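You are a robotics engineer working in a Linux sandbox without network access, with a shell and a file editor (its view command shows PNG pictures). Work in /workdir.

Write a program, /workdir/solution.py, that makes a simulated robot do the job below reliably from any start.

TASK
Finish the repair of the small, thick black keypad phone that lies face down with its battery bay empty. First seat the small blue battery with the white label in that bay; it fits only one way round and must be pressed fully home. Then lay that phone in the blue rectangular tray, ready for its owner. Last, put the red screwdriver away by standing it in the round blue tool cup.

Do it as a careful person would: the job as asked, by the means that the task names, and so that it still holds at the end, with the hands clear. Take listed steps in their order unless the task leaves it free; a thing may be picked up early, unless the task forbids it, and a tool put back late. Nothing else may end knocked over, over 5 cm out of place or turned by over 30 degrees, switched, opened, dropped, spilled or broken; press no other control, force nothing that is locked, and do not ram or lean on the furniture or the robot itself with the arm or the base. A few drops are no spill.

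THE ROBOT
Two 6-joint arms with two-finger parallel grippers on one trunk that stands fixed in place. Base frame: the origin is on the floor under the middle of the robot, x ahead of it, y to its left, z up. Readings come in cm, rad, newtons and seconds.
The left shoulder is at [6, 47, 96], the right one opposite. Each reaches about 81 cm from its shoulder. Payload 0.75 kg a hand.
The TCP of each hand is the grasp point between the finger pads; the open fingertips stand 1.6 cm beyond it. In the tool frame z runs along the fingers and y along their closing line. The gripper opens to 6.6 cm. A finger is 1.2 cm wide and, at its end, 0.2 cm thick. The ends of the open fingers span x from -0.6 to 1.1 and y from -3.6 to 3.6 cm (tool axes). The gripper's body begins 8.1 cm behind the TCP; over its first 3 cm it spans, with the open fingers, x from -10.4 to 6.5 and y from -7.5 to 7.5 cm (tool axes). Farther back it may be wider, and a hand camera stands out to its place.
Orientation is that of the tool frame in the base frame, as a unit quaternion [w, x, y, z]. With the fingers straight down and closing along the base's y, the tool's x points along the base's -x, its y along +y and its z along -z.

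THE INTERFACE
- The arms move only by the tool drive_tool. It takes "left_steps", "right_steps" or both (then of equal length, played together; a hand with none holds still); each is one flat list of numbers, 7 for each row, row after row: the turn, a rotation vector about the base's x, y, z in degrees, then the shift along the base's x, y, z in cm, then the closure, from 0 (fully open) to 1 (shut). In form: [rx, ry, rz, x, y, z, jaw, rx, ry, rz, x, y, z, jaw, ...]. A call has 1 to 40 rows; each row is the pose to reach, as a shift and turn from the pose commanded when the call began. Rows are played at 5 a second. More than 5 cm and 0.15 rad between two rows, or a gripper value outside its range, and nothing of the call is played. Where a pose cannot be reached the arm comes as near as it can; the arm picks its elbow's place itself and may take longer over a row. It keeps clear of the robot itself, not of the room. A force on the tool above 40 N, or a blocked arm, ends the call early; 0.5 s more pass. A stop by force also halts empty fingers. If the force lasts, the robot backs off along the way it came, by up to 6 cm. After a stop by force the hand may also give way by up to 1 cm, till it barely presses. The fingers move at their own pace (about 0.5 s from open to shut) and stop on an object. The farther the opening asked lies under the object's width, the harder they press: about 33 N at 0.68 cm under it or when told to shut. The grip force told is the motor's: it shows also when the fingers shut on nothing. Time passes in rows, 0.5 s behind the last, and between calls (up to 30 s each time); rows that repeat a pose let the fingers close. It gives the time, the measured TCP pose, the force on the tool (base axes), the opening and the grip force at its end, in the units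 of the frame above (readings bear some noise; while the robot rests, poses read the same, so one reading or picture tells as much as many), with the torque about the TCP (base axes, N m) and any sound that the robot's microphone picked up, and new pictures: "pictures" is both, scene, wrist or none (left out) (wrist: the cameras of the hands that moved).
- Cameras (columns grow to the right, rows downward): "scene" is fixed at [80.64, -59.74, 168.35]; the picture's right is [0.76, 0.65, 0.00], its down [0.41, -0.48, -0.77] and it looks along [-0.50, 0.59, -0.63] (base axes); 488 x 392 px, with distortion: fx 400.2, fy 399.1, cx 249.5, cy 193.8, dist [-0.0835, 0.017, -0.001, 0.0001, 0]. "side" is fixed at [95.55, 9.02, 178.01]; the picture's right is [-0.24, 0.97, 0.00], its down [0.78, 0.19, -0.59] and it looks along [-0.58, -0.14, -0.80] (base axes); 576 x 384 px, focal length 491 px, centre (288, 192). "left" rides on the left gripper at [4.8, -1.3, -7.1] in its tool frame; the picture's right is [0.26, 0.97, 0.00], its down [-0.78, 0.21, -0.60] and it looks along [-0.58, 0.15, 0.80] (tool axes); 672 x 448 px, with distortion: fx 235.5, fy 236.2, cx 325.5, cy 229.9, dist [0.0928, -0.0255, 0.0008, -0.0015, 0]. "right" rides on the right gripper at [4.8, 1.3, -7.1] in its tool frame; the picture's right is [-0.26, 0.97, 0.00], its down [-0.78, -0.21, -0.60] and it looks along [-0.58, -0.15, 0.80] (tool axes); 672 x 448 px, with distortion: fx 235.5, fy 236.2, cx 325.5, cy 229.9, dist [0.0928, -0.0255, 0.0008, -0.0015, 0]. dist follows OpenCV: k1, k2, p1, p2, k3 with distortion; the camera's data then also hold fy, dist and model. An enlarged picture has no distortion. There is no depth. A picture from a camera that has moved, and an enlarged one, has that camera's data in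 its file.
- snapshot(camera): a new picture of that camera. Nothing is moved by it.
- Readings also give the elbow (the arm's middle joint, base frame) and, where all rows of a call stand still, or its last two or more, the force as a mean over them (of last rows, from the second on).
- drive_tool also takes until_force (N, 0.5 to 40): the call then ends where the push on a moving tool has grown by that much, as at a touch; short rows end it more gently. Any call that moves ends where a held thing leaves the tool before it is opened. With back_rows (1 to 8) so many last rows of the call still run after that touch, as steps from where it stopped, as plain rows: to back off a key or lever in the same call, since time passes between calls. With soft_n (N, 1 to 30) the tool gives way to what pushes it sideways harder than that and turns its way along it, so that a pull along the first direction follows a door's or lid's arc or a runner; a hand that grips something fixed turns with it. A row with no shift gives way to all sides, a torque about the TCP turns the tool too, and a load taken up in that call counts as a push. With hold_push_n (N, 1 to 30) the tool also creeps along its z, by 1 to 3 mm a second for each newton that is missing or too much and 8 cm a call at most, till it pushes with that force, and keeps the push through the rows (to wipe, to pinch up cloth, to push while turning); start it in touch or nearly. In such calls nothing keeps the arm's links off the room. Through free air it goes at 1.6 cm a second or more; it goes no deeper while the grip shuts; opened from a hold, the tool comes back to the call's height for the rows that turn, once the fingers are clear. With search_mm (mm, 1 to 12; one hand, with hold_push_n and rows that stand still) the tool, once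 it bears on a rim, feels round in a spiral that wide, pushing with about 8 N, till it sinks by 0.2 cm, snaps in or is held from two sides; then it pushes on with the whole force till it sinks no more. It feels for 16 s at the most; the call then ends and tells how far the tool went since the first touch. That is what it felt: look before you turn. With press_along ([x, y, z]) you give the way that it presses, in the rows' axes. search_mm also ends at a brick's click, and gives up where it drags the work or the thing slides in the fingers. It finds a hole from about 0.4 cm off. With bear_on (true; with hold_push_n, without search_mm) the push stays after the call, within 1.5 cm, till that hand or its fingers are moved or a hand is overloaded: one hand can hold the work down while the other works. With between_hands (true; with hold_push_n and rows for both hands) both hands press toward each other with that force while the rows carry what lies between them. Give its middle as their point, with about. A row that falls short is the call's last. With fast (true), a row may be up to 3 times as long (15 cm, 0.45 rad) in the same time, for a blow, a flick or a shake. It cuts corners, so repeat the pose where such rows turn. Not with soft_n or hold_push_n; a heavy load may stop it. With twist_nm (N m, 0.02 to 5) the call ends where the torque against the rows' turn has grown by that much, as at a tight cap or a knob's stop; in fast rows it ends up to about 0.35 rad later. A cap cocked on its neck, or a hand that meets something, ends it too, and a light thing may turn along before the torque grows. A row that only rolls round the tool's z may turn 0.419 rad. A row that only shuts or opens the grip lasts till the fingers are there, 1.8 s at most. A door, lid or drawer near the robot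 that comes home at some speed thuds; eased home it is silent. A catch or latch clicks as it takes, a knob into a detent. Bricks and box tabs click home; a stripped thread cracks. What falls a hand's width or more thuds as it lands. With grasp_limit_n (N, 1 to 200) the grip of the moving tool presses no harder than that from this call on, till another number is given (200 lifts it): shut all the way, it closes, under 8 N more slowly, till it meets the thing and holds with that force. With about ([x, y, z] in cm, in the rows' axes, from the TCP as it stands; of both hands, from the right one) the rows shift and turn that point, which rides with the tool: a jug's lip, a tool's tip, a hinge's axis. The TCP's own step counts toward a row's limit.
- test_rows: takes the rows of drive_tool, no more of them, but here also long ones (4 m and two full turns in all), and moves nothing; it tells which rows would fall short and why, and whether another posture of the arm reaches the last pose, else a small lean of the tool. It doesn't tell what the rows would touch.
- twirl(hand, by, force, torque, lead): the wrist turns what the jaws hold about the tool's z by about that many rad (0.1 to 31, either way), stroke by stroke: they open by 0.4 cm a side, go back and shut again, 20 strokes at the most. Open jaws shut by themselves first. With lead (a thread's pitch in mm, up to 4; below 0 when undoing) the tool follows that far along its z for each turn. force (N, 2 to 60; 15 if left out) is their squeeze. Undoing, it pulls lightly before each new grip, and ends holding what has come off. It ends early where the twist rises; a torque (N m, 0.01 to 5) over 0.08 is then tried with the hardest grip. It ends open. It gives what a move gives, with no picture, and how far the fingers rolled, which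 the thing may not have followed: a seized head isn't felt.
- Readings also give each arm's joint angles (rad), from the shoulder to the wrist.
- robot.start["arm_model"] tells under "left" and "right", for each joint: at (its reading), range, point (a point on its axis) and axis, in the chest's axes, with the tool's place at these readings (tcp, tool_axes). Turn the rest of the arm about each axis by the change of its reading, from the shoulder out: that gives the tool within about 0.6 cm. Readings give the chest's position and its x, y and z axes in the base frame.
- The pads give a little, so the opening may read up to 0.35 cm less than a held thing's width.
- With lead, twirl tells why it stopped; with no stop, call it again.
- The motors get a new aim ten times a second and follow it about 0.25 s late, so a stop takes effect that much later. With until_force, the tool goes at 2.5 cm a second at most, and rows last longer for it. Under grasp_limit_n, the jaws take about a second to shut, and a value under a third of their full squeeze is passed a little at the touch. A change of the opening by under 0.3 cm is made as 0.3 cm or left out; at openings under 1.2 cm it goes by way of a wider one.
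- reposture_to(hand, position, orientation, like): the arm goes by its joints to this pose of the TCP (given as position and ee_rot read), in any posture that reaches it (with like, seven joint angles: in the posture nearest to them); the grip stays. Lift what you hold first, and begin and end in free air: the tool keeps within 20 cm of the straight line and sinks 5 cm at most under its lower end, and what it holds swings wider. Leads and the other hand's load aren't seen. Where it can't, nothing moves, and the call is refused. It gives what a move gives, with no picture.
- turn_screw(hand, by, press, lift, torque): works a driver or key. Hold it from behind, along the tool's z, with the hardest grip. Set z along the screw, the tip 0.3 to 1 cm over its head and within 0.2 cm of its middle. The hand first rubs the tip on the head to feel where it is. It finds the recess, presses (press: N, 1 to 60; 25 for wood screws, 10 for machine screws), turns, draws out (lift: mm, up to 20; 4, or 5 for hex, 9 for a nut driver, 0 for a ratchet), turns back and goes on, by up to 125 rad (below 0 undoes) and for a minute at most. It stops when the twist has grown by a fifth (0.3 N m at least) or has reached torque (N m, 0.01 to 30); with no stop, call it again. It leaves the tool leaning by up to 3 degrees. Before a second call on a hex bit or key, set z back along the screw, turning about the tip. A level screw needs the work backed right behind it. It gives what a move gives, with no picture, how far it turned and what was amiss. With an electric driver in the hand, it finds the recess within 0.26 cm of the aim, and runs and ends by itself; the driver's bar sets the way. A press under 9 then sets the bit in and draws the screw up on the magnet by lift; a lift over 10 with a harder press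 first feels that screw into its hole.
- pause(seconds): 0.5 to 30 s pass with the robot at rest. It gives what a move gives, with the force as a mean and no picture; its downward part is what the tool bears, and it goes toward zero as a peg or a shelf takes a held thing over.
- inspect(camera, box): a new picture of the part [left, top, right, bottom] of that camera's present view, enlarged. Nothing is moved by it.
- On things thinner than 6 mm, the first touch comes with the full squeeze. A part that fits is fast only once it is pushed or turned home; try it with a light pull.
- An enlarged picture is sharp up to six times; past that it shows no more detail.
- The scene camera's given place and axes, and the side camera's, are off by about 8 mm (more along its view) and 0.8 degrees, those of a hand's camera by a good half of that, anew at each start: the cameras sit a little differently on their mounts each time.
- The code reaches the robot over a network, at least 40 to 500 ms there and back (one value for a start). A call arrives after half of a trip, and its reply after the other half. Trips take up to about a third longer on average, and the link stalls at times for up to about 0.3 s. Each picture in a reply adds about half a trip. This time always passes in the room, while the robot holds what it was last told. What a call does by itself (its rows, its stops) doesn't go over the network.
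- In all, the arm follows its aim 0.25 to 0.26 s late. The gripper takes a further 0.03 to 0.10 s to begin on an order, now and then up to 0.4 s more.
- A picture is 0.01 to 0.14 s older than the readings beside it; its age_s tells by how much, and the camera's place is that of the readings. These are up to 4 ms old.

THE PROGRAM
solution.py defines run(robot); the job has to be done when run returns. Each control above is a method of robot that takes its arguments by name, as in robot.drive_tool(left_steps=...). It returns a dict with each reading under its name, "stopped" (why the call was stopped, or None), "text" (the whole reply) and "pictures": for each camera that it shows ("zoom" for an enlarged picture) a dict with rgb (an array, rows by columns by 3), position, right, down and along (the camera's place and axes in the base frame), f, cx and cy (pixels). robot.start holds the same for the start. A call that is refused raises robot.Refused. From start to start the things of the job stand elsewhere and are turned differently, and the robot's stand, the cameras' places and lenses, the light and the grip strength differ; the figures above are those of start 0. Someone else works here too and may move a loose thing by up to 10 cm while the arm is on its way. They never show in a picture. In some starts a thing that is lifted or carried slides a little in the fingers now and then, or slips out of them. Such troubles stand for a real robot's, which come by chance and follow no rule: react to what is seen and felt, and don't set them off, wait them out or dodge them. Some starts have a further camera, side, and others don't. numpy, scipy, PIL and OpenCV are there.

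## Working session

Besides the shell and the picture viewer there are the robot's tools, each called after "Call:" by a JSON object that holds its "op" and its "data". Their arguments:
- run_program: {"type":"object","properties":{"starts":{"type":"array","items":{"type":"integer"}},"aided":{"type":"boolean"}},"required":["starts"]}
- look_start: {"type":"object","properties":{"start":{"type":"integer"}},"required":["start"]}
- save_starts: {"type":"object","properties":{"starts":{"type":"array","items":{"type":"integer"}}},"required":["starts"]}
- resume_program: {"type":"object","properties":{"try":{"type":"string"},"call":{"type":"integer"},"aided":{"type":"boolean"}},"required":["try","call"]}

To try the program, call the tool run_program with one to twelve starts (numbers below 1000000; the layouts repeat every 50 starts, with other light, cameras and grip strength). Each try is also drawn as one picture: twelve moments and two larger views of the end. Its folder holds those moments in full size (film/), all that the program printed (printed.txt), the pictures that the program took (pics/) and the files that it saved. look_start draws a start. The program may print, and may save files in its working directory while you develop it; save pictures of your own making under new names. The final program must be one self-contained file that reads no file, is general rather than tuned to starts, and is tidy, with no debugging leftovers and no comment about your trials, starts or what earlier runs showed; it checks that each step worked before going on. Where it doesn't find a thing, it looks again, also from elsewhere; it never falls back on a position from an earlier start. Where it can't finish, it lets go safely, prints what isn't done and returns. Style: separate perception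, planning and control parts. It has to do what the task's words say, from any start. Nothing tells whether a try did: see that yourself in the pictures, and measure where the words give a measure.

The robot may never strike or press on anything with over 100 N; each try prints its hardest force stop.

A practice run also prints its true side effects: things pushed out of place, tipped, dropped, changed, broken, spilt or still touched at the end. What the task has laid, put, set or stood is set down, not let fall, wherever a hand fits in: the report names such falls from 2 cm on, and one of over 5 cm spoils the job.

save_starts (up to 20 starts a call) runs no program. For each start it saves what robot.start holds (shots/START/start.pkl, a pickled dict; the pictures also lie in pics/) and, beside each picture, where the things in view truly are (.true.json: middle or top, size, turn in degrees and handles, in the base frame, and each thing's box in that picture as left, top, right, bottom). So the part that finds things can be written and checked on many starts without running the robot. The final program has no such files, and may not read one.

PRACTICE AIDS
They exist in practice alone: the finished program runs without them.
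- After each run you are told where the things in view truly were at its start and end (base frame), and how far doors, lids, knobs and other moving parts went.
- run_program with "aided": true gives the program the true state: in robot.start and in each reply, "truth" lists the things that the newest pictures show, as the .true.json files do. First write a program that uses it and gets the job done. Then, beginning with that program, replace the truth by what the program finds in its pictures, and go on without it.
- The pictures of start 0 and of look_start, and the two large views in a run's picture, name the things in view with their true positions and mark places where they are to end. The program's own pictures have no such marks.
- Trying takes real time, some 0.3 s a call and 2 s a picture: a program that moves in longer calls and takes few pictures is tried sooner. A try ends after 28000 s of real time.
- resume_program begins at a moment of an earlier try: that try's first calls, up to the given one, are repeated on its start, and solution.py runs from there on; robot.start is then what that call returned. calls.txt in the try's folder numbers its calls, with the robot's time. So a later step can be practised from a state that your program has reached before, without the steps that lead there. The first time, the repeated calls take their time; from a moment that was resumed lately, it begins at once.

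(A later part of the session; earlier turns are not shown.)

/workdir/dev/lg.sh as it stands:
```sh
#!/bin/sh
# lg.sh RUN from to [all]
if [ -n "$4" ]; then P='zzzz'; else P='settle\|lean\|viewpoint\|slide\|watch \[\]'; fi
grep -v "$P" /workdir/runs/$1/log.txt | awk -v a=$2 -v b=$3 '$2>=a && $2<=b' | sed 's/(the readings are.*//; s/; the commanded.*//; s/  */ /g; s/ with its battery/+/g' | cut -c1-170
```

```bash
cd /workdir; cat src/p2_perception.py
```

```text
# ---------------------------------------------------------------- perception: pictures

class View:
    """A picture with its camera. `hidden` marks the pixels that something near covers."""

    def __init__(self, picture, correction=np.eye(4)):
        self.rgb = np.asarray(picture["rgb"], np.float32)
        self.size = np.array(self.rgb.shape[1::-1])
        self.focal = np.array([picture["f"], picture.get("fy", picture["f"])])
        self.centre = np.array([picture["cx"], picture["cy"]]) - 0.5
        self.distortion = np.array(picture.get("dist", np.zeros(5)), float)
        axes = np.column_stack([picture["right"], picture["down"], picture["along"]])
        self.pose = correction @ pose_of(Rotation.from_matrix(axes).as_matrix(), picture["position"])
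        self.hidden = np.zeros(self.rgb.shape[:2], np.uint8)
        self._images = {}

    @property
    def eye(self):
        return self.pose[:3, 3]

    def project(self, points):
        local = apply(inverse(self.pose), points)
        plane = np.clip(local[..., :2] / np.maximum(local[..., 2:], 1e-3), -20, 20)
        x, y = plane[..., 0], plane[..., 1]
        k1, k2, p1, p2, k3 = self.distortion
        square = np.minimum(x * x + y * y, 3.0)
        gain = 1 + square * (k1 + square * (k2 + square * k3))
        bent = np.stack([x * gain + 2 * p1 * x * y + p2 * (square + 2 * x * x),
                         y * gain + 2 * p2 * x * y + p1 * (square + 2 * y * y)], -1)
        return bent * self.focal + self.centre

    def shows(self, pixels, border=3):
        inside = np.all((pixels >= border) & (pixels <= self.size - 1 - border), axis=-1)
        index = np.clip(np.round(pixels), 0, self.size - 1).astype(int)
        return inside & (self.hidden[index[..., 1], index[..., 0]] == 0)

    def hide(self, points, margin=0.15):
        """Mark what lies behind the convex hull of these points as hidden."""
        points = points[apply(inverse(self.pose), points)[:, 2] > 0.5]
        if len(points) > 2:
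            hull = cv2.convexHull(np.round(self.project(points)).astype(np.int32))
            cv2.fillPoly(self.hidden, [hull], 1)
            cv2.polylines(self.hidden, [hull], True, 1, int(2 * margin * self.scale(points)) + 1)

    def scale(self, points):
        """Pixels to the cm at these points."""
        return self.focal[0] / max(np.median(apply(inverse(self.pose), points)[..., 2]), 2.0)

    def image(self, channel, blur):
        """The picture's brightness, redness or blueness, blurred by so many pixels."""
        blur = round(2 * blur) / 2
        if (channel, blur) not in self._images:
            weights = {"light": (0.4, 0.45, 0.15), "red": (1, -1, 0), "blue": (-1, 0, 1)}[channel]
            plain = self.rgb @ np.float32(weights)
            self._images[channel, blur] = cv2.GaussianBlur(plain, (0, 0), blur) if blur else plain
        return self._images[channel, blur]

    def sample(self, channel, pixels, blur):
        pixels = pixels.astype(np.float32)
        return cv2.remap(self.image(channel, blur), pixels[..., 0], pixels[..., 1], cv2.INTER_LINEAR,
                         borderMode=cv2.BORDER_REPLICATE)

    def level(self, channel, pixels, blur):
        """A channel on a scale that depends little on the exposure."""
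        light = self.sample("light", pixels, blur)
        if channel == "light":
            return np.log(np.maximum(light, 0) + 15)
        return np.clip(self.sample(channel, pixels, blur) / (light + 15), 0, 1)


# ---------------------------------------------------------------- perception: shapes

def line(a, b, polarity, spacing=0.3):
    """Edge samples, a row each: point, direction, polarity (1: higher on the left, 0: either)."""
    a, b = np.array(a, float), np.array(b, float)
    count = max(1, int(round(np.linalg.norm(b - a) / spacing)))
    points = a + np.outer((np.arange(count) + 0.5) / count, b - a)
    return np.column_stack([points, np.tile(unit(b - a), (count, 1)), np.full(count, polarity)])


def chain(corners, polarity, spacing=0.3):
    return np.vstack([line(a, b, polarity, spacing) for a, b in zip(corners, np.roll(corners, -1, 0))])


def ring(x, y, z, radius, count):
    angles = np.arange(count) * 2 * np.pi / count
    return np.column_stack([x + radius * np.cos(angles), y + radius * np.sin(angles), np.full(count, z)])


def box(xs, ys, zs):
    return np.array(list(itertools.product(xs, ys, zs)), float)


def silhouette(corners, eye, spacing):
    """The outline of a convex body that stands out from its background."""
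    along = unit(corners.mean(0) - eye)
    right = unit(np.cross(along, (0.3, 0.9, 0.31)))
    rays = corners - eye
    flat = np.column_stack([rays @ right, rays @ np.cross(right, along)]) / np.maximum(rays @ along, 0.1)[:, None]
    return chain(corners[cv2.convexHull(np.float32(flat * 1000), returnPoints=False)[:, 0]], 1, spacing)


def within(x, y, half_width, low, high, radius=0.0):
    """Which points lie in a rectangle with rounded corners."""
    dx = np.maximum(np.abs(x) - half_width + radius, 0)
    dy = np.maximum(np.abs(y - (low + high) / 2) - (high - low) / 2 + radius, 0)
    return np.hypot(dx, dy) <= radius


class Shape:
    """What a thing looks like. Its origin is under its middle, z is up and y runs along it.

    `paint` gives the look from above for the coarse search (NaN: unknown), in the planes `layers`;
    `edges` gives the edges seen from a point, for the fine fit.
    """
    channel = "light"
    rest_height = 0.0
    rounding = 0.0
    wall = np.inf
    yaws = np.radians(np.arange(0, 360, 8))
    grain = 0.2
    contrast = 0.15
    proposals = 5
    least_match = 0.45
    least_support = 0.6
    search_widths = (0.5, 0.3, 0.2, 0.12, 0.06, 0.04)

    def coloured_right(self, view, pose):
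        return True


class Battery(Shape):
    """The contacts are at +y, beside the blue part of the label."""
    name = "battery"
    corners = box((-1.95, 1.95), (-3.2, 3.2), (0, 0.5))
    layers = (0.5,)
    top = 0.5
    least_support = 0.75

    def paint(self, x, y):
        white = within(x, y, 1.78, -2.93, 0.5) | (y > 2.76)
        print_ = within(x + 0.97, y, 0.6, -1.0, 0.2) | within(x, y, 1.2, -2.4, -1.85)
        return np.where(within(x, y, 1.95, -3.2, 3.2), white - 0.45 * print_, np.nan)

    def edges(self, eye):
        z = self.top
        edges = [line((-1.6, -2.93, z), (1.6, -2.93, z), 1), line((1.78, -2.7, z), (1.78, 0.3, z), 1),
                 line((1.6, 0.505, z), (-1.6, 0.505, z), 1), line((-1.78, 0.3, z), (-1.78, -2.7, z), 1),
                 line((-1.8, 2.757, z), (1.8, 2.757, z), 1, 0.2)]
        for x in (0.6, 1.004, 1.408):
            edges += [line((x - 0.138, 2.95, z), (x - 0.138, 3.13, z), 1), line((x + 0.138, 2.95, z), (x + 0.138, 3.13, z), -1)]
        return np.vstack(edges)

    def coloured_right(self, view, pose):
        def blueness(ys):
            pixels = view.project(apply(pose, box(np.linspace(-1.7, 1.7, 8), ys, [self.top])))
            seen = view.shows(pixels, 0)
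            return np.median(view.level("blue", pixels[None], 0.5)[0][seen]) if seen.any() else np.nan
        return not blueness((0.7, 1.5, 2.1)) - blueness((-1.3, -1.5, -2.7)) < 0.1


class Phone(Shape):
    """The camera hump with its silver plate is at +y; the bay's pins stand against the hump."""
    name = "phone"
    corners = box((-2.6, 2.6), (-6.1, 6.1), (0, 1.42))
    layers = (1.5,)
    rim, floor, hump = 1.41, 0.91, 1.56
    bay_half_width, bay_foot = 2.15, -4.94
    seat = shift(0, -1.48, 0.87)
    plate = np.array([(-1.5, 2.59), (1.5, 2.59), (1.6, 4.7), (0.4, 5.3), (-1.6, 5.0)])
    lens = (0.7, 4.19)
    rounding = 1.0
    contrast = 0.1
    proposals = 20
    least_support = 0.7

    def paint(self, x, y):
        following = np.roll(self.plate, -1, 0)
        on_plate = np.all([(b[0] - a[0]) * (y - a[1]) >= (b[1] - a[1]) * (x - a[0]) for a, b in zip(self.plate, following)], 0)
        bright = on_plate & (np.hypot(x - self.lens[0], y - self.lens[1]) > 0.32)
        bay = within(x, y, self.bay_half_width, self.bay_foot, 1.9)
        return np.where(within(x, y, 2.55, -6.05, 6.05, 1.0) & ~bay, bright, np.nan)

    def body_edges(self, eye):
        z = self.hump
        edges = [line((-1.25, 2.59, z), (1.25, 2.59, z), 1, 0.2), line((1.51, 2.8, z), (1.595, 4.5, z), 1, 0.2),
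                 line((1.4, 4.8, z), (0.55, 5.22, z), 1, 0.2), line((0.2, 5.27, z), (-1.3, 5.04, z), 1, 0.2),
                 line((-1.58, 4.7, z), (-1.5, 2.8, z), 1, 0.2), chain(ring(*self.lens, z + 0.035, 0.325, 10), -1)]
        for side in (-1, 1):
            if side * eye[0] < 2.6:
                edges.append(line((side * 2.6, -4.8, self.rim), (side * 2.6, 4.8, self.rim), 0, 0.5))
            if side * eye[1] < 6.1:
                y, top = (6.0, z) if side * (6.1 - eye[1]) > 0.67 * eye[2] > 0 else (side * 6.1, self.rim)
                edges.append(line((-1.5, y, top), (1.5, y, top), 0, 0.5))
        return edges

    def edges(self, eye):
        edges = self.body_edges(eye)
        for side in (-1, 1):
            x = side * self.bay_half_width
            if self.bay_half_width - side * eye[0] > 0.15 * eye[2]:
                edges += [line((x, -4.6, self.rim), (x, 1.5, self.rim), -side, 0.5), line((x, -4.6, self.floor), (x, 1.2, self.floor), side, 0.7)]
        if eye[1] - self.bay_foot > 0.15 * eye[2]:
            edges += [line((-1.8, self.bay_foot, self.rim), (1.8, self.bay_foot, self.rim), -1, 0.5),
                      line((-1.6, self.bay_foot, self.floor), (1.6, self.bay_foot, self.floor), 1, 0.7)]
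        return np.vstack(edges)

    def coloured_right(self, view, pose):
        pixels = view.project(apply(pose, box((-2.0, 0.0, 2.0), (2.2, 5.6), [self.hump])))[None]
        return np.median(view.level("red", pixels, 0.5) + view.level("blue", pixels, 0.5)) < 0.3


class PhoneBack(Phone):
    """The phone without its bay, for when something may lie on that."""

    def edges(self, eye):
        return np.vstack(self.body_edges(eye))


class LoadedPhone(Phone):
    """The phone with the battery in its bay. The battery has play along the bay, so only its lengthwise edges count."""
    name = "phone with its battery"

    def edges(self, eye):
        battery = BATTERY.edges(eye)
        battery[:, :3] = apply(self.seat, battery[:, :3])
        return np.vstack(self.body_edges(eye) + [battery[(battery[:, 4] != 0) & (battery[:, 1] < 0)]])


class Tray(Shape):
    name = "tray"
    corners = box((-5.0, 5.0), (-7.0, 7.0), (0, 3.5))
    layers = (0.0, 3.5)
    channel = "blue"
    yaws = np.radians(np.arange(0, 180, 10))
    grain = 0.5
    search_widths = (1.5, 1.0, 0.5, 0.3, 0.15, 0.1)
    floor = wall = 0.25

    def paint(self, x, y):
        return np.where(within(x, y, 7.5, -9.5, 9.5), within(x, y, 5.0, -7.0, 7.0), np.nan)

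    def edges(self, eye):
        return silhouette(self.corners, eye, 0.6)

    def coloured_right(self, view, pose):
        return filled(self, view, pose, chain(box((-4.5, 4.5), (-6.5, 6.5), [3.2])[[0, 1, 3, 2]], 0, 1.5)[:, :3], 0.4)


class Cup(Shape):
    name = "cup"
    radius = rounding = 3.81
    height, floor, wall = 8.5, 0.4, 0.4
    corners = np.vstack([ring(0, 0, 0, 3.61, 40), ring(0, 0, height, radius, 40)])
    layers = (0.0, 4.25, 8.5)
    channel = "blue"
    yaws = (0.0,)
    grain = 0.4
    contrast = 0.06
    least_match, least_support = 0.35, 0.55
    search_widths = (1.5, 1.0, 0.5, 0.3, 0.2, 0.15)

    def paint(self, x, y):
        return np.where(np.hypot(x, y) < 6.0, np.hypot(x, y) < self.radius, np.nan)

    def edges(self, eye):
        return silhouette(self.corners, eye, 0.6)

    def coloured_right(self, view, pose):
        return filled(self, view, pose, np.vstack([ring(0, 0, z, 2.6, 8) for z in (1, 4, 7.5)]), 0.2)


class Screwdriver(Shape):
    """The origin is on its axis. From the tip at +y: steel, a red hexagon with silver rings, a knurl, a wider cap."""
    name = "screwdriver"
    tip = 5.15
    corners = box((-0.6, 0.6), (-6.35, tip), (-0.5, 0.6))
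    rest_height = 0.5
    layers = (0.0,)
    channel = "red"
    yaws = np.radians(np.arange(0, 360, 6))
    rings = -1.78 + 0.7 * np.arange(5)
    cap = np.vstack([ring(0, 0, y, r, 12)[:, [0, 2, 1]] for y, r in ((-5.15, 0.35), (-5.7, 0.63), (-6.35, 0.63))])
    search_widths = (0.6, 0.4, 0.25, 0.15, 0.1, 0.08)

    def paint(self, x, y):
        red = within(x, y, 0.5, -5.2, 2.1) | within(x, y, 0.7, -6.35, -5.4)
        return np.where(within(x, y, 1.8, -7.6, 4.5), red, np.nan)

    def edges(self, eye):
        up = unit(eye * (1, 0, 1))
        right = np.cross((0, 1, 0), up)

        def side(y0, y1, offset, spacing):
            return line(offset * right + (0, y0, 0), offset * right + (0, y1, 0), np.sign(offset), spacing)

        def across(y, polarity, spacing):
            return line(0.44 * up + 0.24 * right + (0, y, 0), 0.44 * up - 0.24 * right + (0, y, 0), polarity, spacing)

        cap = silhouette(self.cap, eye, 0.2)
        edges = [across(2.11, 1, 0.06), cap[cap[:, 1] < -5.5]]
        for sign in (-1, 1):
            edges.append(side(-4.3, -2.1, sign * 0.44, 0.25))
            edges += [side(y + 0.15, y + 0.55, sign * 0.49, 0.2) for y in self.rings] + [side(1.7, 2.0, sign * 0.49, 0.15)]
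            edges += [across(y - sign * 0.055, sign, 0.24) for y in self.rings]
        return np.vstack(edges)

    def coloured_right(self, view, pose):
        return filled(self, view, pose, box([0], (-6, -5.7, -4, -3.5, -3, -2.5, *(self.rings + 0.35), 1.7), [0]), 0.3)


def filled(shape, view, pose, points, least):
    """Whether most of these points of a shape show its colour."""
    pixels = view.project(apply(pose, points))
    levels = view.level(shape.channel, pixels[None], 0.5)[0][view.shows(pixels, 0)]
    return len(levels) > 0 and np.mean(levels > least) > 0.7


class Fingers(Shape):
    """The outline of the fully open fingers in the tool frame; it tells how the hand's camera sits."""
    contrast = 0.08
    search_widths = (0.5, 0.3, 0.15, 0.08)
    corners = box((-0.8, 1.6), (-4.3, 4.3), (-1.0, 1.6))

    def edges(self, eye):
        edges = []
        for side in (-1, 1):
            ridge, back, flare, end = (0.989, -0.12, 0.089, 1.66) if side * eye[1] > 0 else (0.955, -0.095, 0.208, 1.62)
            y = side * 3.3
            edges += [line((ridge + 0.056, side * 3.367, 1.35), (ridge + 0.492, side * 4.098, -0.6), side, 0.13),
                      line((0.1, y, end), (0.75, y, end), side, 0.07),
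                      line((back - 0.25 * flare, y, 1.35), (back - 2.5 * flare, y, -0.9), -side, 0.14)]
        return np.vstack(edges)


BATTERY, PHONE, PHONE_BACK, LOADED_PHONE = Battery(), Phone(), PhoneBack(), LoadedPhone()
TRAY, CUP, SCREWDRIVER, FINGERS = Tray(), Cup(), Screwdriver(), Fingers()


# ---------------------------------------------------------------- perception: search and fit

@dataclass
class Sighting:
    pose: np.ndarray
    support: float
    seen: float
    match: float = 0.0

    @property
    def evidence(self):
        """Edges that are found count for a sighting, edges that are missed against it, hidden ones not at all."""
        return self.seen * (self.support - 0.4)


def propose(shape, view, area, lift):
    """Likely flat poses in an area (x0, x1, y0, y1), by masked correlation in top views of the picture."""
    reach = np.linalg.norm(shape.corners[:, :2], axis=1).max() + 2.5
    half = int(reach / shape.grain)
    xs = np.arange(area[0] - half * shape.grain, area[1] + reach, shape.grain)
    ys = np.arange(area[2] - half * shape.grain, area[3] + reach, shape.grain)
    size = [fft.next_fast_len(len(axis), True) for axis in (xs, ys)]
    tops = []
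    for height in shape.layers:
        points = np.stack(np.broadcast_arrays(xs[:, None], ys, COUNTER_Z + shape.rest_height + lift + height), -1)
        pixels = view.project(points)
        valid = np.float32(view.shows(pixels, 0))
        if not valid.any():
            return []
        level = view.level(shape.channel, pixels, 0.4 * shape.grain * view.scale(points[valid > 0]))
        level = (level - level[valid > 0].mean()) * valid
        tops.append([fft.rfft2(layer, size) for layer in (valid, level, level * level)])

    def correlate(spectrum, kernel):
        return fft.irfft2(spectrum * kernel, size)[:len(xs) - 2 * half, :len(ys) - 2 * half]

    offsets = np.arange(-half, half + 1) * shape.grain
    scores = []
    for yaw in shape.yaws:
        cos, sin = np.cos(yaw), np.sin(yaw)
        paint = shape.paint(cos * offsets[:, None] + sin * offsets, cos * offsets - sin * offsets[:, None])
        mask = np.float32(~np.isnan(paint))
        paint = np.float32(np.nan_to_num(paint - np.nanmean(paint)))
        ones, plain, square = (np.conj(fft.rfft2(layer, size)) for layer in (mask, paint, paint * paint))
        score = 0
        for valid, level, level_square in tops:
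            pixels = np.maximum(correlate(valid, ones), 1)
            level_sum, paint_sum = correlate(level, ones), correlate(valid, plain)
            level_spread = np.maximum(correlate(level_square, ones) - level_sum ** 2 / pixels, 0) + pixels * 0.08 ** 2
            paint_spread = np.maximum(correlate(valid, square) - paint_sum ** 2 / pixels, 0.7 * np.sum(paint * paint))
            shared = correlate(level, plain) - level_sum * paint_sum / pixels
            score = score + shared / np.sqrt(level_spread * paint_spread) * (pixels > 0.5 * mask.sum())
        scores.append(score / len(tops))
    scores = np.array(scores)
    peaks = np.argwhere((scores == ndimage.maximum_filter(scores, (5, 9, 9), mode=("wrap", "nearest", "nearest")))
                        & (scores > shape.least_match))
    peaks = sorted(map(tuple, peaks), key=lambda peak: -scores[peak])[:shape.proposals]
    return [(flat_pose(xs[i + half], ys[j + half], shape.yaws[k]) @ shift(z=shape.rest_height + lift), float(scores[k, i, j]))
            for k, i, j in peaks]


def share_seen(edges, seen):
    """How much of a shape's edges is seen; it takes both lengthwise and crosswise ones."""
    lengthwise = np.abs(edges[:, 4]) > np.abs(edges[:, 3])
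    if lengthwise.all() or not lengthwise.any():
        return seen.mean(-1)
    return np.sqrt(seen[..., lengthwise].mean(-1) * seen[..., ~lengthwise].mean(-1))


def measure_edges(shape, view, pose, width):
    """For the visible edge samples: their points, picture normals, nearest edge pixels and whether one was found."""
    edges = shape.edges(apply(inverse(pose), view.eye))
    points = apply(pose, edges[:, :3])
    pixels = view.project(points)
    seen = view.shows(pixels)
    if seen.sum() < 8:
        return None
    share = share_seen(edges, seen)
    edges, pixels, points = edges[seen], pixels[seen], points[seen]
    tangents = unit(view.project(points + 0.01 * edges[:, 3:6] @ pose[:3, :3].T) - pixels)
    normals = tangents[:, ::-1] * (1, -1)
    scale = view.scale(points)
    radius = max(2.0, width * scale)
    blur = max(0.5, radius / 5)
    steps = np.linspace(-radius, radius, 25)
    across = pixels[:, None] + steps[:, None] * normals[:, None]
    slope = 0
    for along in np.linspace(-0.08, 0.08, 5) * scale:
        centre = across + along * tangents[:, None]
        offset = max(1.0, blur) * normals[:, None]
        slope = slope + (view.sample(shape.channel, centre + offset, blur) - view.sample(shape.channel, centre - offset, blur)) / 5
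    polarity = edges[:, 6:]
    slope = np.where(polarity == 0, np.abs(slope), slope * polarity)
    inner = slope[:, 1:-1]
    crests = np.where((inner >= slope[:, :-2]) & (inner >= slope[:, 2:]), inner, 0)
    best = np.argmax(crests * np.exp(-(steps[1:-1] / radius) ** 2), axis=1)
    rows = np.arange(len(best))
    before, peak, after = slope[rows, best], slope[rows, best + 1], slope[rows, best + 2]
    between = np.clip(0.5 * (before - after) / np.minimum(before - 2 * peak + after, -1e-6), -0.5, 0.5)
    targets = pixels + (steps[best + 1] + between * (steps[1] - steps[0]))[:, None] * normals
    found = crests[rows, best] > shape.contrast * (view.sample("light", targets[None], blur)[0] + 10)
    return edges[:, :3], normals, targets, found & view.shows(targets, 1), radius, share


def nudged(pose, step):
    return pose @ pose_of(rotation_by(step[3:]), step[:3])


def fit(shape, views, guess, leeway=(3, 3, 1, 0.07, 0.07, 0.3), widths=None):
    """Fit a shape's pose to the edges in the views. `leeway` is how far the guess may be off."""
    step, leeway = np.zeros(6), np.array(leeway, float)
    for width in np.repeat(widths or shape.search_widths, 2):
        measured = [(view, measure_edges(shape, view, nudged(guess, step), width)) for view in views]
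        measured = [(view, *edges) for view, edges in measured if edges]
        if not measured:
            return Sighting(guess, 0.0, 0.0)

        def misses(step):
            pose = nudged(guess, step)
            return np.concatenate([np.sum((view.project(apply(pose, points)) - targets) * normals, axis=1) / radius
                                   for view, points, normals, targets, _, radius, _ in measured])

        found = np.concatenate([edges[4] for edges in measured])
        miss = misses(step)
        slopes = np.column_stack([(misses(step + 1e-4 * axis) - miss) / 1e-4 for axis in np.eye(6)])
        change = np.zeros(6)
        for softness in (0.6, 0.4, 0.25, 0.15):
            weights = found / (1 + ((miss + slopes @ change) / softness) ** 2) ** 2 / 0.5 ** 2
            normal = slopes.T @ (slopes * weights[:, None]) + np.diag(leeway ** -2)
            change = -np.linalg.solve(normal, slopes.T @ (weights * miss) + step / leeway ** 2)
        step = step + change
    support = np.mean(found & (np.abs(misses(step)) < 0.45))
    return Sighting(nudged(guess, step), float(support), max(edges[6] for edges in measured))


def search(shape, view, area, lift=0.0):
    """The sightings of a shape about so far over an area of the counter, the best first. Off the counter it may lean."""
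    if shape is LOADED_PHONE:
        guesses = [(sighting.pose @ inverse(PHONE.seat), sighting.match)
                   for sighting in search(BATTERY, view, area, lift + PHONE.seat[2, 3])]
    else:
        guesses = propose(shape, view, area, lift)
    sightings = []
    for guess, match in guesses:
        sighting = fit(shape, [view], guess, (3, 3, 2, 0.3, 0.3, 0.3) if lift > 1 else (3, 3, 1, 0.07, 0.07, 0.3))
        sighting.match = match
        if shape.coloured_right(view, sighting.pose):
            sightings.append(sighting)
    return sorted(sightings, key=lambda sighting: -sighting.evidence - sighting.match)


def scan(shape, view, guess, distance, angle):
    """The few poses near a guess, shifted and turned in its plane, whose edges match the picture best."""
    grain = shape.search_widths[2]
    edges = shape.edges(apply(inverse(guess), view.eye))
    steps = grain * np.arange(-int(distance / grain), int(distance / grain) + 1)
    offsets = box(steps, steps, [0]) @ guess[:3, :3].T
    reach = np.linalg.norm(edges[:, :2], axis=1).max()
    yaws = grain / reach * np.arange(-int(angle * reach / grain), int(angle * reach / grain) + 1)
    scores = []
    for yaw in yaws:
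        pose = guess @ turn("z", yaw)
        points = apply(pose, edges[:, :3]) + offsets[:, None]
        pixels = view.project(points)
        blur = max(0.5, 0.4 * grain * view.scale(points[len(offsets) // 2]))
        sideways = 1.5 * blur * unit(view.project(points + 0.01 * edges[:, 3:6] @ pose[:3, :3].T) - pixels)[..., ::-1] * (1, -1)
        slope = view.sample(shape.channel, pixels + sideways, blur) - view.sample(shape.channel, pixels - sideways, blur)
        slope = np.where(edges[:, 6] == 0, np.abs(slope), slope * edges[:, 6]) / (view.sample("light", pixels, blur) + 10)
        scores.append(np.mean(view.shows(pixels) * (np.clip(slope / (3 * shape.contrast), 0, 1) - 0.2), axis=1))
    scores = np.reshape(scores, (len(yaws), len(steps), len(steps)))
    peaks = sorted(map(tuple, np.argwhere(scores == ndimage.maximum_filter(scores, 3))), key=lambda peak: -scores[peak])
    return [guess @ shift(steps[i], steps[j]) @ turn("z", yaws[k]) for k, i, j in peaks[:4]]


def laid_flat(shape, pose):
    return flat_pose(*pose[:2, 3], yaw_of(pose)) @ shift(z=shape.rest_height)


def around(pose, distance):
    x, y = pose[:2, 3]
    return x - distance, x + distance, y - distance, y + distance


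def has_moved(shape, pose, before):
    return apart(pose, before) > 3.5 or shape is not CUP and abs(turned(pose, before)) > 0.17


def convincing(shape, sighting):
    return sighting.seen > 0.2 and sighting.support >= shape.least_support + 0.3 * max(0.8 - sighting.seen, 0)


def recognise(shape, view, guess, doubt):
    """A convincing sighting of a thing that is expected within `doubt` of a pose, or None."""
    angle = 0.02 + 0.03 * doubt
    leeway = (doubt + 0.3, doubt + 0.3, 0.2 + 0.4 * doubt, angle, angle, 3 * angle)

    def sightings():
        yield fit(shape, [view], guess, leeway)
        for start in [guess] + scan(shape, view, guess, doubt + 0.6, 0.0 if shape is CUP else 2 * angle):
            yield fit(shape, [view], start, leeway, shape.search_widths[2:])
        if doubt >= 1:
            yield from search(shape, view, around(guess, doubt + 2.0), guess[2, 3] - COUNTER_Z - shape.rest_height)

    return best_of(shape, view, sightings())


def recognise_held(shape, view, guess):
    """A convincing sighting of a thing in the fingers, which may have slid or swung a little, or None."""
    starts = itertools.product((0, 0.6, -0.6, 1.2, -1.2), (0, 0.2, -0.2))
    return best_of(shape, view, (fit(shape, [view], guess @ shift(y=along) @ turn("x", swing), (0.2, 0.6, 0.4, 0.2, 0.04, 0.04))
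                                 for along, swing in starts))


def best_of(shape, view, sightings):
    """The best convincing one of some sightings, or None. Earlier ones are preferred, and a very good one is taken at once."""
    best = None
    for sighting in sightings:
        if convincing(shape, sighting) and shape.coloured_right(view, sighting.pose):
            if best is None or sighting.evidence > best.evidence + 0.02:
                best = sighting
            if best.support > 0.9 and best.seen > 0.6:
                break
    return best


def against_seat(things):
    """The battery's pose in the frame of its seat."""
    return inverse(things[PHONE] @ PHONE.seat) @ things[BATTERY]


def in_bay(offset):
    """Whether a battery at this pose against its seat lies within the bay, ready to be pressed."""
    return np.linalg.norm(offset[:2, 3]) < 0.25 and abs(turned(offset, np.eye(4))) < 0.07 and offset[2, 3] < 0.33


def is_home(offset, before, snap_heard):
    """Whether a pressed battery is fully home, from its poses against its seat now and before the press."""
    sunk = offset[2, 3] < 0.08 or before[2, 3] - offset[2, 3] > 0.07
    return tilt_of(offset) < 0.035 and (sunk if snap_heard else offset[2, 3] < 0.035)


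def in_tray(things):
    """Whether the phone lies flat on the tray's floor."""
    pose = inverse(things[TRAY]) @ things[LOADED_PHONE]
    return abs(pose[0, 3]) < 3.0 and abs(pose[1, 3]) < 1.6 and pose[2, 3] < 1.0 and tilt_of(pose) < 0.1


def red_in_cup(view, cup):
    """The area of red within the cup's mouth, in cm^2."""
    steps = np.arange(-3.3, 3.35, 0.1)
    points = box(steps, steps, [CUP.height])
    pixels = view.project(apply(cup, points[np.hypot(*points[:, :2].T) < 3.3]))
    return 0.01 * np.sum((view.level("red", pixels[None], 0.5)[0] > 0.4) & view.shows(pixels, 0))


def find_fingers(views):
    """Where the open fingers truly are in views given in the tool frame."""
    starts = [(0, 0, 0), *box((-0.4, 0.4), (-0.4, 0.4), (-0.5, 0.5))]
    loose = [fit(FINGERS, views, shift(*start), (1.2, 1.2, 1.2, 0.006, 0.006, 0.006)) for start in starts]
    best = max(loose, key=lambda sighting: sighting.support)
    return fit(FINGERS, views, best.pose, (1, 1, 1, 0.004, 0.004, 0.004), (0.15, 0.08, 0.06))
```

```bash
cd /workdir/dev; ./lg.sh 016_start6 0 260
```

```text
 1 6.8 travel left [ 25. 40.9 113. ] err [-0.11 0.13 0.41] 0.8 q [-0.3 -0.31 1.6 -0.01 1.84 -0.3 ]
 2 6.8 fingers 0.90 [ 0.29 -0.47 -0.21 0.17 -0.1 -0.01]
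 3 10.5 travel right [ 25. -40.88 113. ] err [-0.09 -0.02 0.19] 0.4 q [ 0.31 -0.3 1.61 -0. 1.83 0.32]
 4 10.5 fingers 0.96 [-0.18 0.24 -0.24 0.15 -0.16 -0.18]
 6 10.5 v001_Batter doubt 2.0 sup 1.00 seen 1.00 delta [-0.1 0.11 -0.22 0.17 -1.29 -1.06] TRUE err (0.1 1.8 0.2) foot 90.0
 7 10.5 v002_Phone doubt 2.0 sup 1.00 seen 1.00 delta [-0.16 -0.47 0.63 -1.25 0.07 0.01] TRUE err (-0.3 1.0 0.5) foot 90.0
 8 10.5 v003_Tray doubt 2.0 sup 0.92 seen 1.00 delta [-0.15 0.2 0.08 0.4 0.24 -0.04] TRUE err (-0.2 1.8 0.7) foot 90.0
 9 10.5 v004_Cup doubt 2.0 sup 1.00 seen 1.00 delta [ 0.02 -0. 0.01 0.21 -0.12 6.64] TRUE err (0.2 2.2 99.3) foot 90.0
 10 10.5 v005_Screwd doubt 2.0 sup 0.75 seen 1.00 delta [-0.03 -0.04 -0.02 -1.49 0.09 -1.48] TRUE err (-0.2 1.7 0.6) foot 89.9
 10 10.5 detour [32.36 -3.16 90. 0. 0. 0. ] 4.619145810616478
 10 10.5 PLAN phone left cost 1.1 y -0.2 tilt 30 roll 0 cam +1 goal tilt 30
 12 26.2 travel left [48.12 6.42 96.5 ] err [-0.15 0.25 -1.37] 1.9 q [-0.63 0.82 0.9 -0.45 1.15 1.02]
 13 26.2 v006_Phone doubt 2.0 sup 0.94 seen 1.00 delta [-0.04 -0.46 -0.96 3.05 -1.47 -6.1 ] TRUE err (-0.3 0.6 -5.7) foot 90.0
 14 26.2 >>> setback: no grip brings the phone there
 14 26.2 detour None inf
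 14 26.2 PLAN battery right cost 3.4 y 0.0 tilt -30 roll 0 cam +1 goal tilt 30
 15 52.9 travel left [ 25. 40.9 113. ] err [ 0.29 -0.32 1.45] 1.7 q [-0.35 -0.28 1.54 0.03 1.87 -0.33]
 17 62.0 travel right [ 47.88 -11.66 94.95] err [-0.18 -0.24 -1.32] 2.5 q [ 0.83 0.68 1.18 -0.44 1. -2.13]
 18 62.0 v007_Batter doubt 2.0 sup 1.00 seen 1.00 delta [ 0.86 0.29 0.23 1.82 -1.49 1.49] TRUE err (0.3 0.5 1.6) foot 90.0
 19 62.0 PLAN battery right cost 3.4 y 0.0 tilt -30 roll 0 cam +1 goal tilt 30
 21 65.6 travel right [ 48.05 -12.47 92.45] err [ 0.03 0.03 -0.22] 0.2 q [ 0.83 0.66 1.27 -0.53 0.89 -2.07]
 22 65.6 v008_Batter doubt 0.8 sup 1.00 seen 1.00 delta [-0.1 -0.05 0.06 -0.03 -0.01 0.24] TRUE err (0.2 0.6 0.4) foot 90.0
 27 71.5 v009_Batter doubt 0.3 sup 1.00 seen 1.00 delta [-0.03 0.02 -0. 0.03 -0.02 0.07] TRUE err (0.2 0.7 0.2) foot 90.0
 28 72.9 GRIP 3.78
 30 74.7 v010_held sup 1.00 seen 0.68 delta [ 0.09 0.02 0.08 0.04 -0.15 0.12]
 32 87.0 travel right [49.54 0.76 93.44] err [ 0.23 -0.01 0.01] 2.7 q [0.71 1.08 0.48 0.42 1.21 2.24]
 33 87.0 v011_Phone doubt 2.0 sup 0.99 seen 0.59 delta [ 0.31 -0.14 0.07 -3.67 1.44 4.04] TRUE err (0.0 0.4 -1.6) foot 90.0
 33 87.0 >>> setback: no grip brings the battery there
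 37 94.5 FORCE right [9.0, 7.4, 16.4]
 38 99.1 travel right [39.2 -4.02 93.48] err [-0.02 -0.71 -1.68] 3.0 q [0.75 0.91 0.82 0.44 1.46 1.47]
 39 99.1 v012_held sup 0.88 seen 0.65 delta [ 0.05 -0.14 0.2 0.44 -3.81 0.12]
 42 105.4 FORCE right [17.0, 10.6, 17.8]
 43 106.9 FORCE right [0.6, -3.1, 12.5]
 44 108.4 FORCE right [16.8, 12.2, 19.2]
 45 109.6 FORCE right [12.0, 9.1, 16.8]
 45 109.6 LET GO
 46 111.8 detour [48.36 12.84 90. 0. 0. 0. ] 9.706830516292618
 46 111.8 PLAN battery left cost 2.7 y 0.0 tilt 30 roll 0 cam +1 goal tilt 30
 48 125.2 travel right [ 25. -40.88 113. ] err [0.05 0.14 0.41] 0.8 q [ 0.34 -0.3 1.59 -0.03 1.84 0.3 ]
 50 134.9 travel left [38.01 -2.68 95.38] err [-0.29 0.23 -1.54] 1.5 q [-1.05 0.73 1.09 0.18 0.85 -0.35]
 51 134.9 v013_Batter_FAIL doubt 2.0
 53 134.9 v014_Batter_FAIL doubt 2.0
 64 149.1 travel left [35.94 -2.68 97.38] err [ 0.18 -0.01 -0.42] 0.4 q [-1.08 0.68 1.08 0.19 0.9 -0.38]
 65 149.1 v015_Batter_FAIL doubt 2.0
 67 149.1 v016_Batter_FAIL doubt 2.0
 69 149.1 v017_Batter_FAIL doubt 2.0
 72 149.1 v018_Batter doubt 2.0 sup 0.76 seen 1.00 delta [ 0.1 0.04 -0.35 -8.69 0.61 -0.3 ] TRUE err (0.5 2.0 6.0) foot 90.0
 73 157.1 travel left [34.14 -0.83 98.79] err [ 0.07 -0.21 0.49] 0.6 q [-1.15 0.51 1.34 0.51 0.7 -0.8 ]
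 74 157.1 v019_Batter_FAIL doubt 2.0
 76 157.1 v020_Batter doubt 2.0 sup 1.00 seen 1.00 delta [-0.02 -0.36 -0.41 -2.57 -5.77 3.67] TRUE err (1.4 0.9 -3.3) foot 90.0
 78 157.1 PLAN battery left cost 3.7 y 0.0 tilt 30 roll 0 cam +1 goal tilt 30
 80 163.2 travel left [38.83 -2.25 93.49] err [-0.2 0.16 0.31] 0.9 q [-1.14 0.7 1.25 0.77 0.7 -0.67]
 81 163.2 v021_Batter doubt 0.8 sup 1.00 seen 1.00 delta [-0.36 -0.13 0.29 0.29 -0.18 0.22] TRUE err (1.2 0.6 -3.1) foot 90.0
 89 173.7 v022_Batter doubt 0.3 sup 0.98 seen 1.00 delta [-0.05 -0.07 0.13 -0.02 0.03 -0.02] TRUE err (1.1 0.5 -3.1) foot 90.0
 94 181.4 GRIP 3.78
 96 183.4 v023_held sup 0.98 seen 0.83 delta [ 0.02 0. 0.01 0.01 0.02 -0. ]
 97 189.6 travel left [40.04 4.07 97.51] err [ 0.03 -0.04 0.43] 2.0 q [-0.76 0.63 1.13 -0.46 1.05 0.95]
 98 189.6 v024_Phone_FAIL doubt 2.0
100 189.6 v025_Phone doubt 2.0 sup 0.99 seen 0.57 delta [-0. 0.03 -0.02 0.48 -0.05 -0.15] TRUE err (-0.1 0.7 -5.9) foot 90.0
100 189.6 >>> setback: the phone has moved
101 195.0 travel left [33.07 2.19 97.33] err [ 0.04 -0.01 0.24] 0.4 q [-0.94 0.52 1.28 -0.27 0.95 0.74]
102 195.0 v026_Phone doubt 2.0 sup 0.86 seen 0.94 delta [ 0.49 -0.56 0.41 -0.69 -0.18 0.23] TRUE err (0.4 0.2 -5.7) foot 90.0
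102 195.0 PLAN battery left cost 0.4 y 0.0 tilt 30 roll 0 cam +1 goal tilt 30
103 195.0 v027_held sup 0.97 seen 0.83 delta [-0.04 -0.04 -0.03 0.08 0.02 0.02]
104 199.0 travel left [39.32 1.34 94.77] err [-0.12 0.26 -0.11] 0.3 q [-0.85 0.69 1.12 -0.32 0.97 0.84]
105 199.0 v028_Phone doubt 0.6 sup 0.83 seen 0.72 delta [-0.17 0.31 -0.19 0.73 -0.54 0.1 ] TRUE err (0.3 0.5 -5.6) foot 90.0
111 208.6 v029_held sup 0.97 seen 0.83 delta [-0.01 -0.03 0.02 -0.02 -0.07 -0.06]
112 208.6 v030_Phone doubt 0.3 sup 0.93 seen 0.27 delta [ 0.08 0.23 0.1 -0.72 0.52 0.03] TRUE err (0.3 0.7 -5.5) foot 90.0
117 215.3 v031_held sup 0.96 seen 0.81 delta [-0.02 0.02 -0. 0.23 0.1 -0.02]
118 215.3 v032_Phone doubt 0.3 sup 0.85 seen 0.32 delta [-0.07 -0.05 -0.03 -0.4 0.33 -0.13] TRUE err (0.3 0.6 -5.7) foot 90.0
123 221.7 v033_held sup 0.97 seen 0.83 delta [ 0.03 -0.05 -0.01 -0.29 0.02 0.02]
124 221.7 v034_Phone_FAIL doubt 0.3
126 221.7 v035_Phone_FAIL doubt 2.0
126 221.7 >>> setback: the phone is lost from sight
128 230.1 travel left [33.42 2.26 97.68] err [ 0.07 -0.11 0.56] 0.5 q [-0.93 0.52 1.28 -0.29 0.94 0.75]
129 230.1 v036_Phone doubt 2.0 sup 0.85 seen 0.99 delta [ 0.18 -0.45 0.12 0.32 -0.35 -0.02] TRUE err (0.4 0.2 -5.7) foot 90.0
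129 230.1 PLAN battery left cost 0.4 y 0.1 tilt 30 roll 0 cam +1 goal tilt 30
130 230.1 v037_held sup 0.96 seen 0.81 delta [-0.04 0.02 0.03 0.08 -0.07 -0.07]
131 234.1 travel left [39.37 1.42 94.75] err [-0.35 0.33 0.18] 0.2 q [-0.85 0.68 1.13 -0.32 0.96 0.85]
132 234.1 v038_Phone doubt 0.6 sup 0.88 seen 0.73 delta [-0.21 0.28 -0.2 0.75 -0.4 0.1 ] TRUE err (0.2 0.5 -5.6) foot 90.0
139 245.5 v039_held sup 0.96 seen 0.81 delta [ 0.04 0.02 -0.01 0.07 -0.02 0.01]
140 245.5 v040_Phone doubt 0.3 sup 0.95 seen 0.30 delta [ 0.11 0.22 0.1 -0.62 0.4 0.03] TRUE err (0.3 0.7 -5.6) foot 90.0
145 251.9 v041_held sup 0.96 seen 0.81 delta [-0. 0. 0. 0.01 0.04 -0.02]
146 251.9 v042_Phone doubt 0.3 sup 0.86 seen 0.32 delta [-0.09 -0.05 -0.01 -0.47 0.36 -0.13] TRUE err (0.2 0.6 -5.7) foot 90.0
151 258.1 v043_held sup 0.98 seen 0.83 delta [-0.01 -0.02 0. -0.04 -0.02 -0.08]
152 258.1 v044_Phone_FAIL doubt 0.3
153 258.1 >>> setback: the phone is lost from sight
```

```bash
cd /workdir/dev; cat sv.py; python sv.py 016_start6 3 0.8 30 32 34 28 13 19
```

```text
# sv.py RUNPREFIX cols scale n1 n2 ... | pattern
from lib import *
run=glob.glob('/workdir/runs/%s*'%sys.argv[1])[0]; ims=[]
for a in sys.argv[4:]:
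    if '-' in a: lo,hi=map(int,a.split('-')); fs=sum([glob.glob(run+'/v%03d_*.pkl'%i) for i in range(lo,hi+1)],[])
    else: fs=sorted(glob.glob(run+('/v%03d_*.pkl'%int(a) if a.isdigit() else '/v*%s*.pkl'%a)))
    for f in fs:
        v,it=loadv(f); im=overlay(v,it[:1]); cv2.putText(im,os.path.basename(f)[:-4],(5,25),0,0.9,(255,255,0),2); ims.append(im)
mont(ims,int(sys.argv[2]),float(sys.argv[3]))
```

View /workdir/dev/m.png

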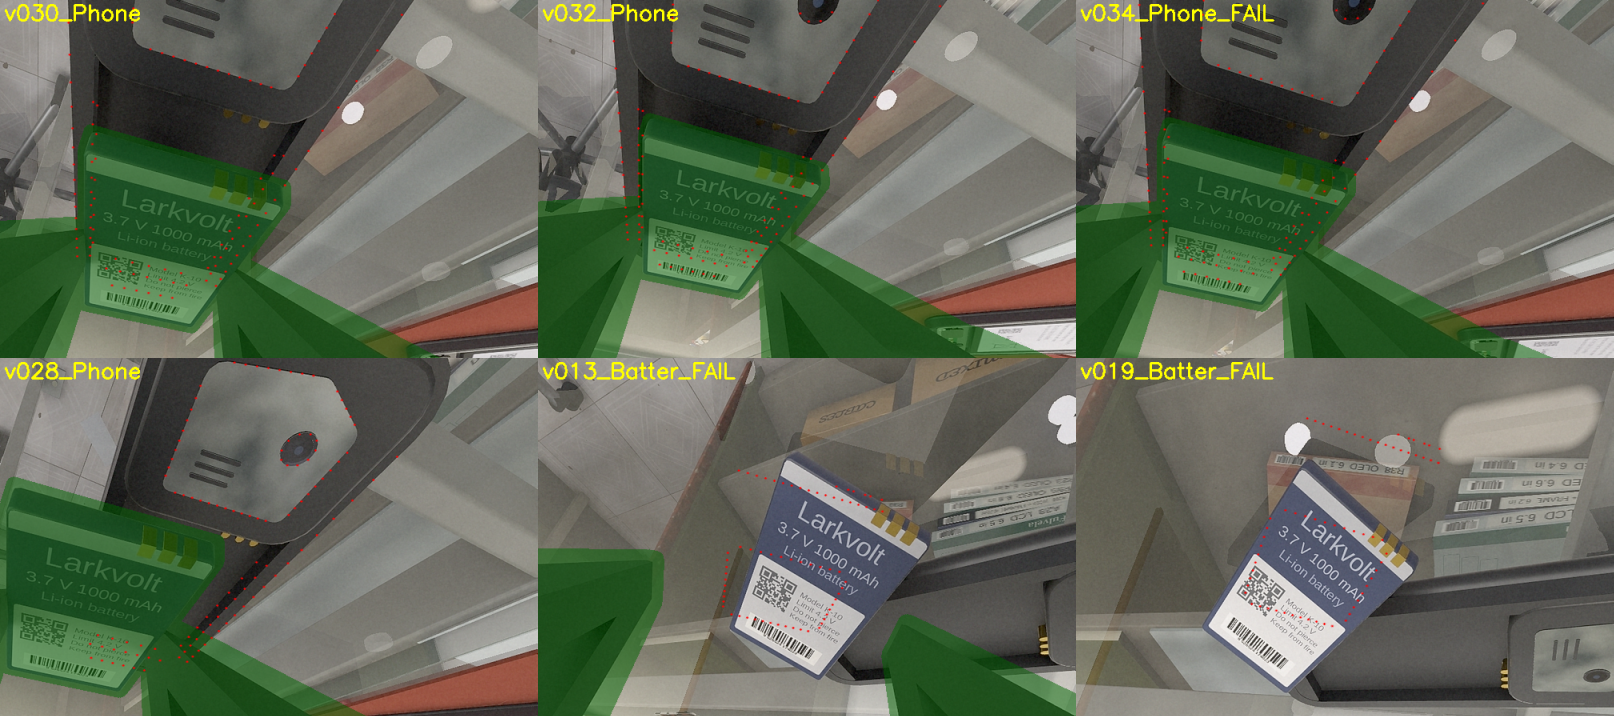

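```bash
cd /workdir; ls runs/016_start5 | grep -v '^v' ; head -c 1500 runs/016_start5/calls.txt; grep -h travel runs/016_start5/log.txt | cut -c1-150
```

```text
calls.txt
film
film.png
log.txt
pics
printed.txt
solution.py
1 6.7 s drive_tool
2 7.0 s inspect
3 10.8 s drive_tool
4 11.0 s inspect
5 11.7 s snapshot
6 12.6 s inspect
7 14.0 s inspect
8 14.5 s inspect
9 16.0 s inspect
10 16.5 s snapshot
11 17.9 s inspect
12 19.3 s drive_tool
13 26.2 s drive_tool
14 26.5 s inspect
15 27.0 s snapshot
16 28.6 s drive_tool
17 30.6 s drive_tool
18 30.8 s inspect
19 32.3 s drive_tool
20 34.1 s drive_tool
21 35.7 s drive_tool
22 36.0 s inspect
23 38.0 s drive_tool
24 40.0 s drive_tool
25 40.4 s inspect
26 45.7 s drive_tool
27 46.0 s inspect
28 46.7 s inspect
29 49.4 s drive_tool
30 49.7 s inspect
31 52.1 s drive_tool
32 53.7 s drive_tool
33 55.3 s drive_tool
34 56.9 s drive_tool
35 58.5 s drive_tool
36 58.8 s inspect
37 59.3 s inspect
38 61.2 s drive_tool
39 62.8 s drive_tool
40 64.4 s drive_tool
41 66.0 s drive_tool
42 66.2 s inspect
43 66.7 s inspect
44 68.5 s drive_tool
45 70.1 s drive_tool
46 71.7 s drive_tool
47 73.3 s drive_tool
48 73.6 s inspect
49 74.0 s inspect
50 75.7 s drive_tool
51 77.6 s drive_tool
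52 78.9 s drive_tool
53 80.1 s drive_tool
54 81.8 s drive_tool
55 82.1 s inspect
56 82.6 s inspect
57 84.4 s drive_tool
58 86.4 s drive_tool
59 90.2 s drive_tool
60 92.2 s drive_tool
61 93.8 s drive_tool
62 95.6 s drive_tool
63 95.9 s inspect
64 96.4 s inspect
65 105.1 s drive_tool
66 106.3 s drive_tool
67 115.3 s drive_tool
68 117.8 s drive_tool
69 118.1 s inspect
70 118.8 s snapshot
71 120.3 s drive_tool
72 122.2 s drive_tool
73 122.5 s inspect
74 123.9 s drive_tool
75 125.5 s drive_tool
76 127.5 s   1    6.7   travel left [ 25.    40.88 113.  ] err [-0.23  0.21  0.44] 0.6 q [-0.3  -0.31  1.6  -0.01  1.84 -0.3 ]
  3   10.8   travel right [ 25.  -40.9 113. ] err [-0.06 -0.1   0.19] 0.4 q [ 0.31 -0.3   1.61 -0.    1.83  0.31]
 13   26.2   travel right [ 44.18 -18.28  95.1 ] err [-0.29 -0.02 -1.03] 1.3 q [ 0.65  0.65  1.13 -0.    1.38  0.65]
 17   30.6   travel right [ 44.22 -18.26  92.6 ] err [0.15 0.05 0.07] 0.2 q [0.62 0.67 1.14 0.06 1.34 0.59]
 26   45.7   travel right [28.93 -6.99 94.69] err [ 0.03 -0.11  0.42] 0.9 q [1.02 0.57 1.22 0.07 1.34 0.06]
 29   49.4   travel right [30.33 -5.16 93.96] err [ 0.02 -0.03 -0.07] 0.4 q [1.02 0.68 1.09 0.06 1.38 0.07]
 54   81.8   travel right [31.81 -5.12 95.07] err [-0.01 -0.03  0.07] 0.2 q [1.   0.7  1.01 0.06 1.44 0.06]
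 62   95.6   travel right [31.82 -5.1  95.07] err [-0.   -0.03 -0.08] 0.3 q [1.   0.71 1.01 0.05 1.45 0.05]
 65  105.1   travel right [ 25.  -40.9 113. ] err [0.17 0.22 1.19] 1.4 q [ 0.3  -0.27  1.54  0.02  1.89  0.28]
 68  117.8   travel left [32.88 -3.7  96.18] err [ 0.1   0.14 -0.96] 1.7 q [-0.98  0.99  0.53 -0.28  1.55 -1.91]
 72  122.2   travel left [33.35 -2.95 93.68] err [-0.07 -0.07 -0.49] 0.3 q [-0.97  0.99  0.6  -0.29  1.49 -1.94]
 85  147.3   travel left [35.01 26.4  96.75] err [-0.08 -0.08  1.31] 2.9 q [-0.61  0.48  1.32 -0.01  1.75  0.01]
 88  150.3   travel left [36.02 26.34 96.45] err [-0.04  0.   -0.03] 0.4 q [-0.62  0.48  1.36  0.02  1.64 -0.  ]
 98  169.3   travel left [33.54 24.99 97.56] err [ 0.08 -0.01  0.28] 0.5 q [-0.69  0.22  1.62  0.02  1.31 -0.08]
102  177.8   travel left [47.66 11.78 95.64] err [-0.08  0.01 -0.83] 2.8 q [-0.67  0.82  0.84 -0.1   1.37 -2.54]
107  183.3   travel left [46.15 11.45 93.14] err [-0.06  0.08 -0.46] 0.5 q [-0.69  0.78  0.98 -0.1   1.26 -2.52]
118  206.3   travel left [ 63.36   8.48 102.83] err [ 0.12 -0.19  0.38] 3.4 q [-0.73  0.87  0.82  0.93  0.61 -1.06]
121  209.9   travel left [ 64.36   9.16 109.75] err [ 0.2  -0.3  -1.06] 0.6 q [-0.71  0.84  0.78  1.01  0.57 -1.18]
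132  233.2   travel left [ 58.79  10.21 104.75] err [ 0.    0.02 -0.05] 0.3 q [-0.77  0.67  1.24  1.58  0.54 -1.82]
136  244.9   travel left [ 25.    40.88 113.  ] err [-0.2   0.05  2.03] 1.5 q [-0.27 -0.32  1.56 -0.04  1.85 -0.33]
```

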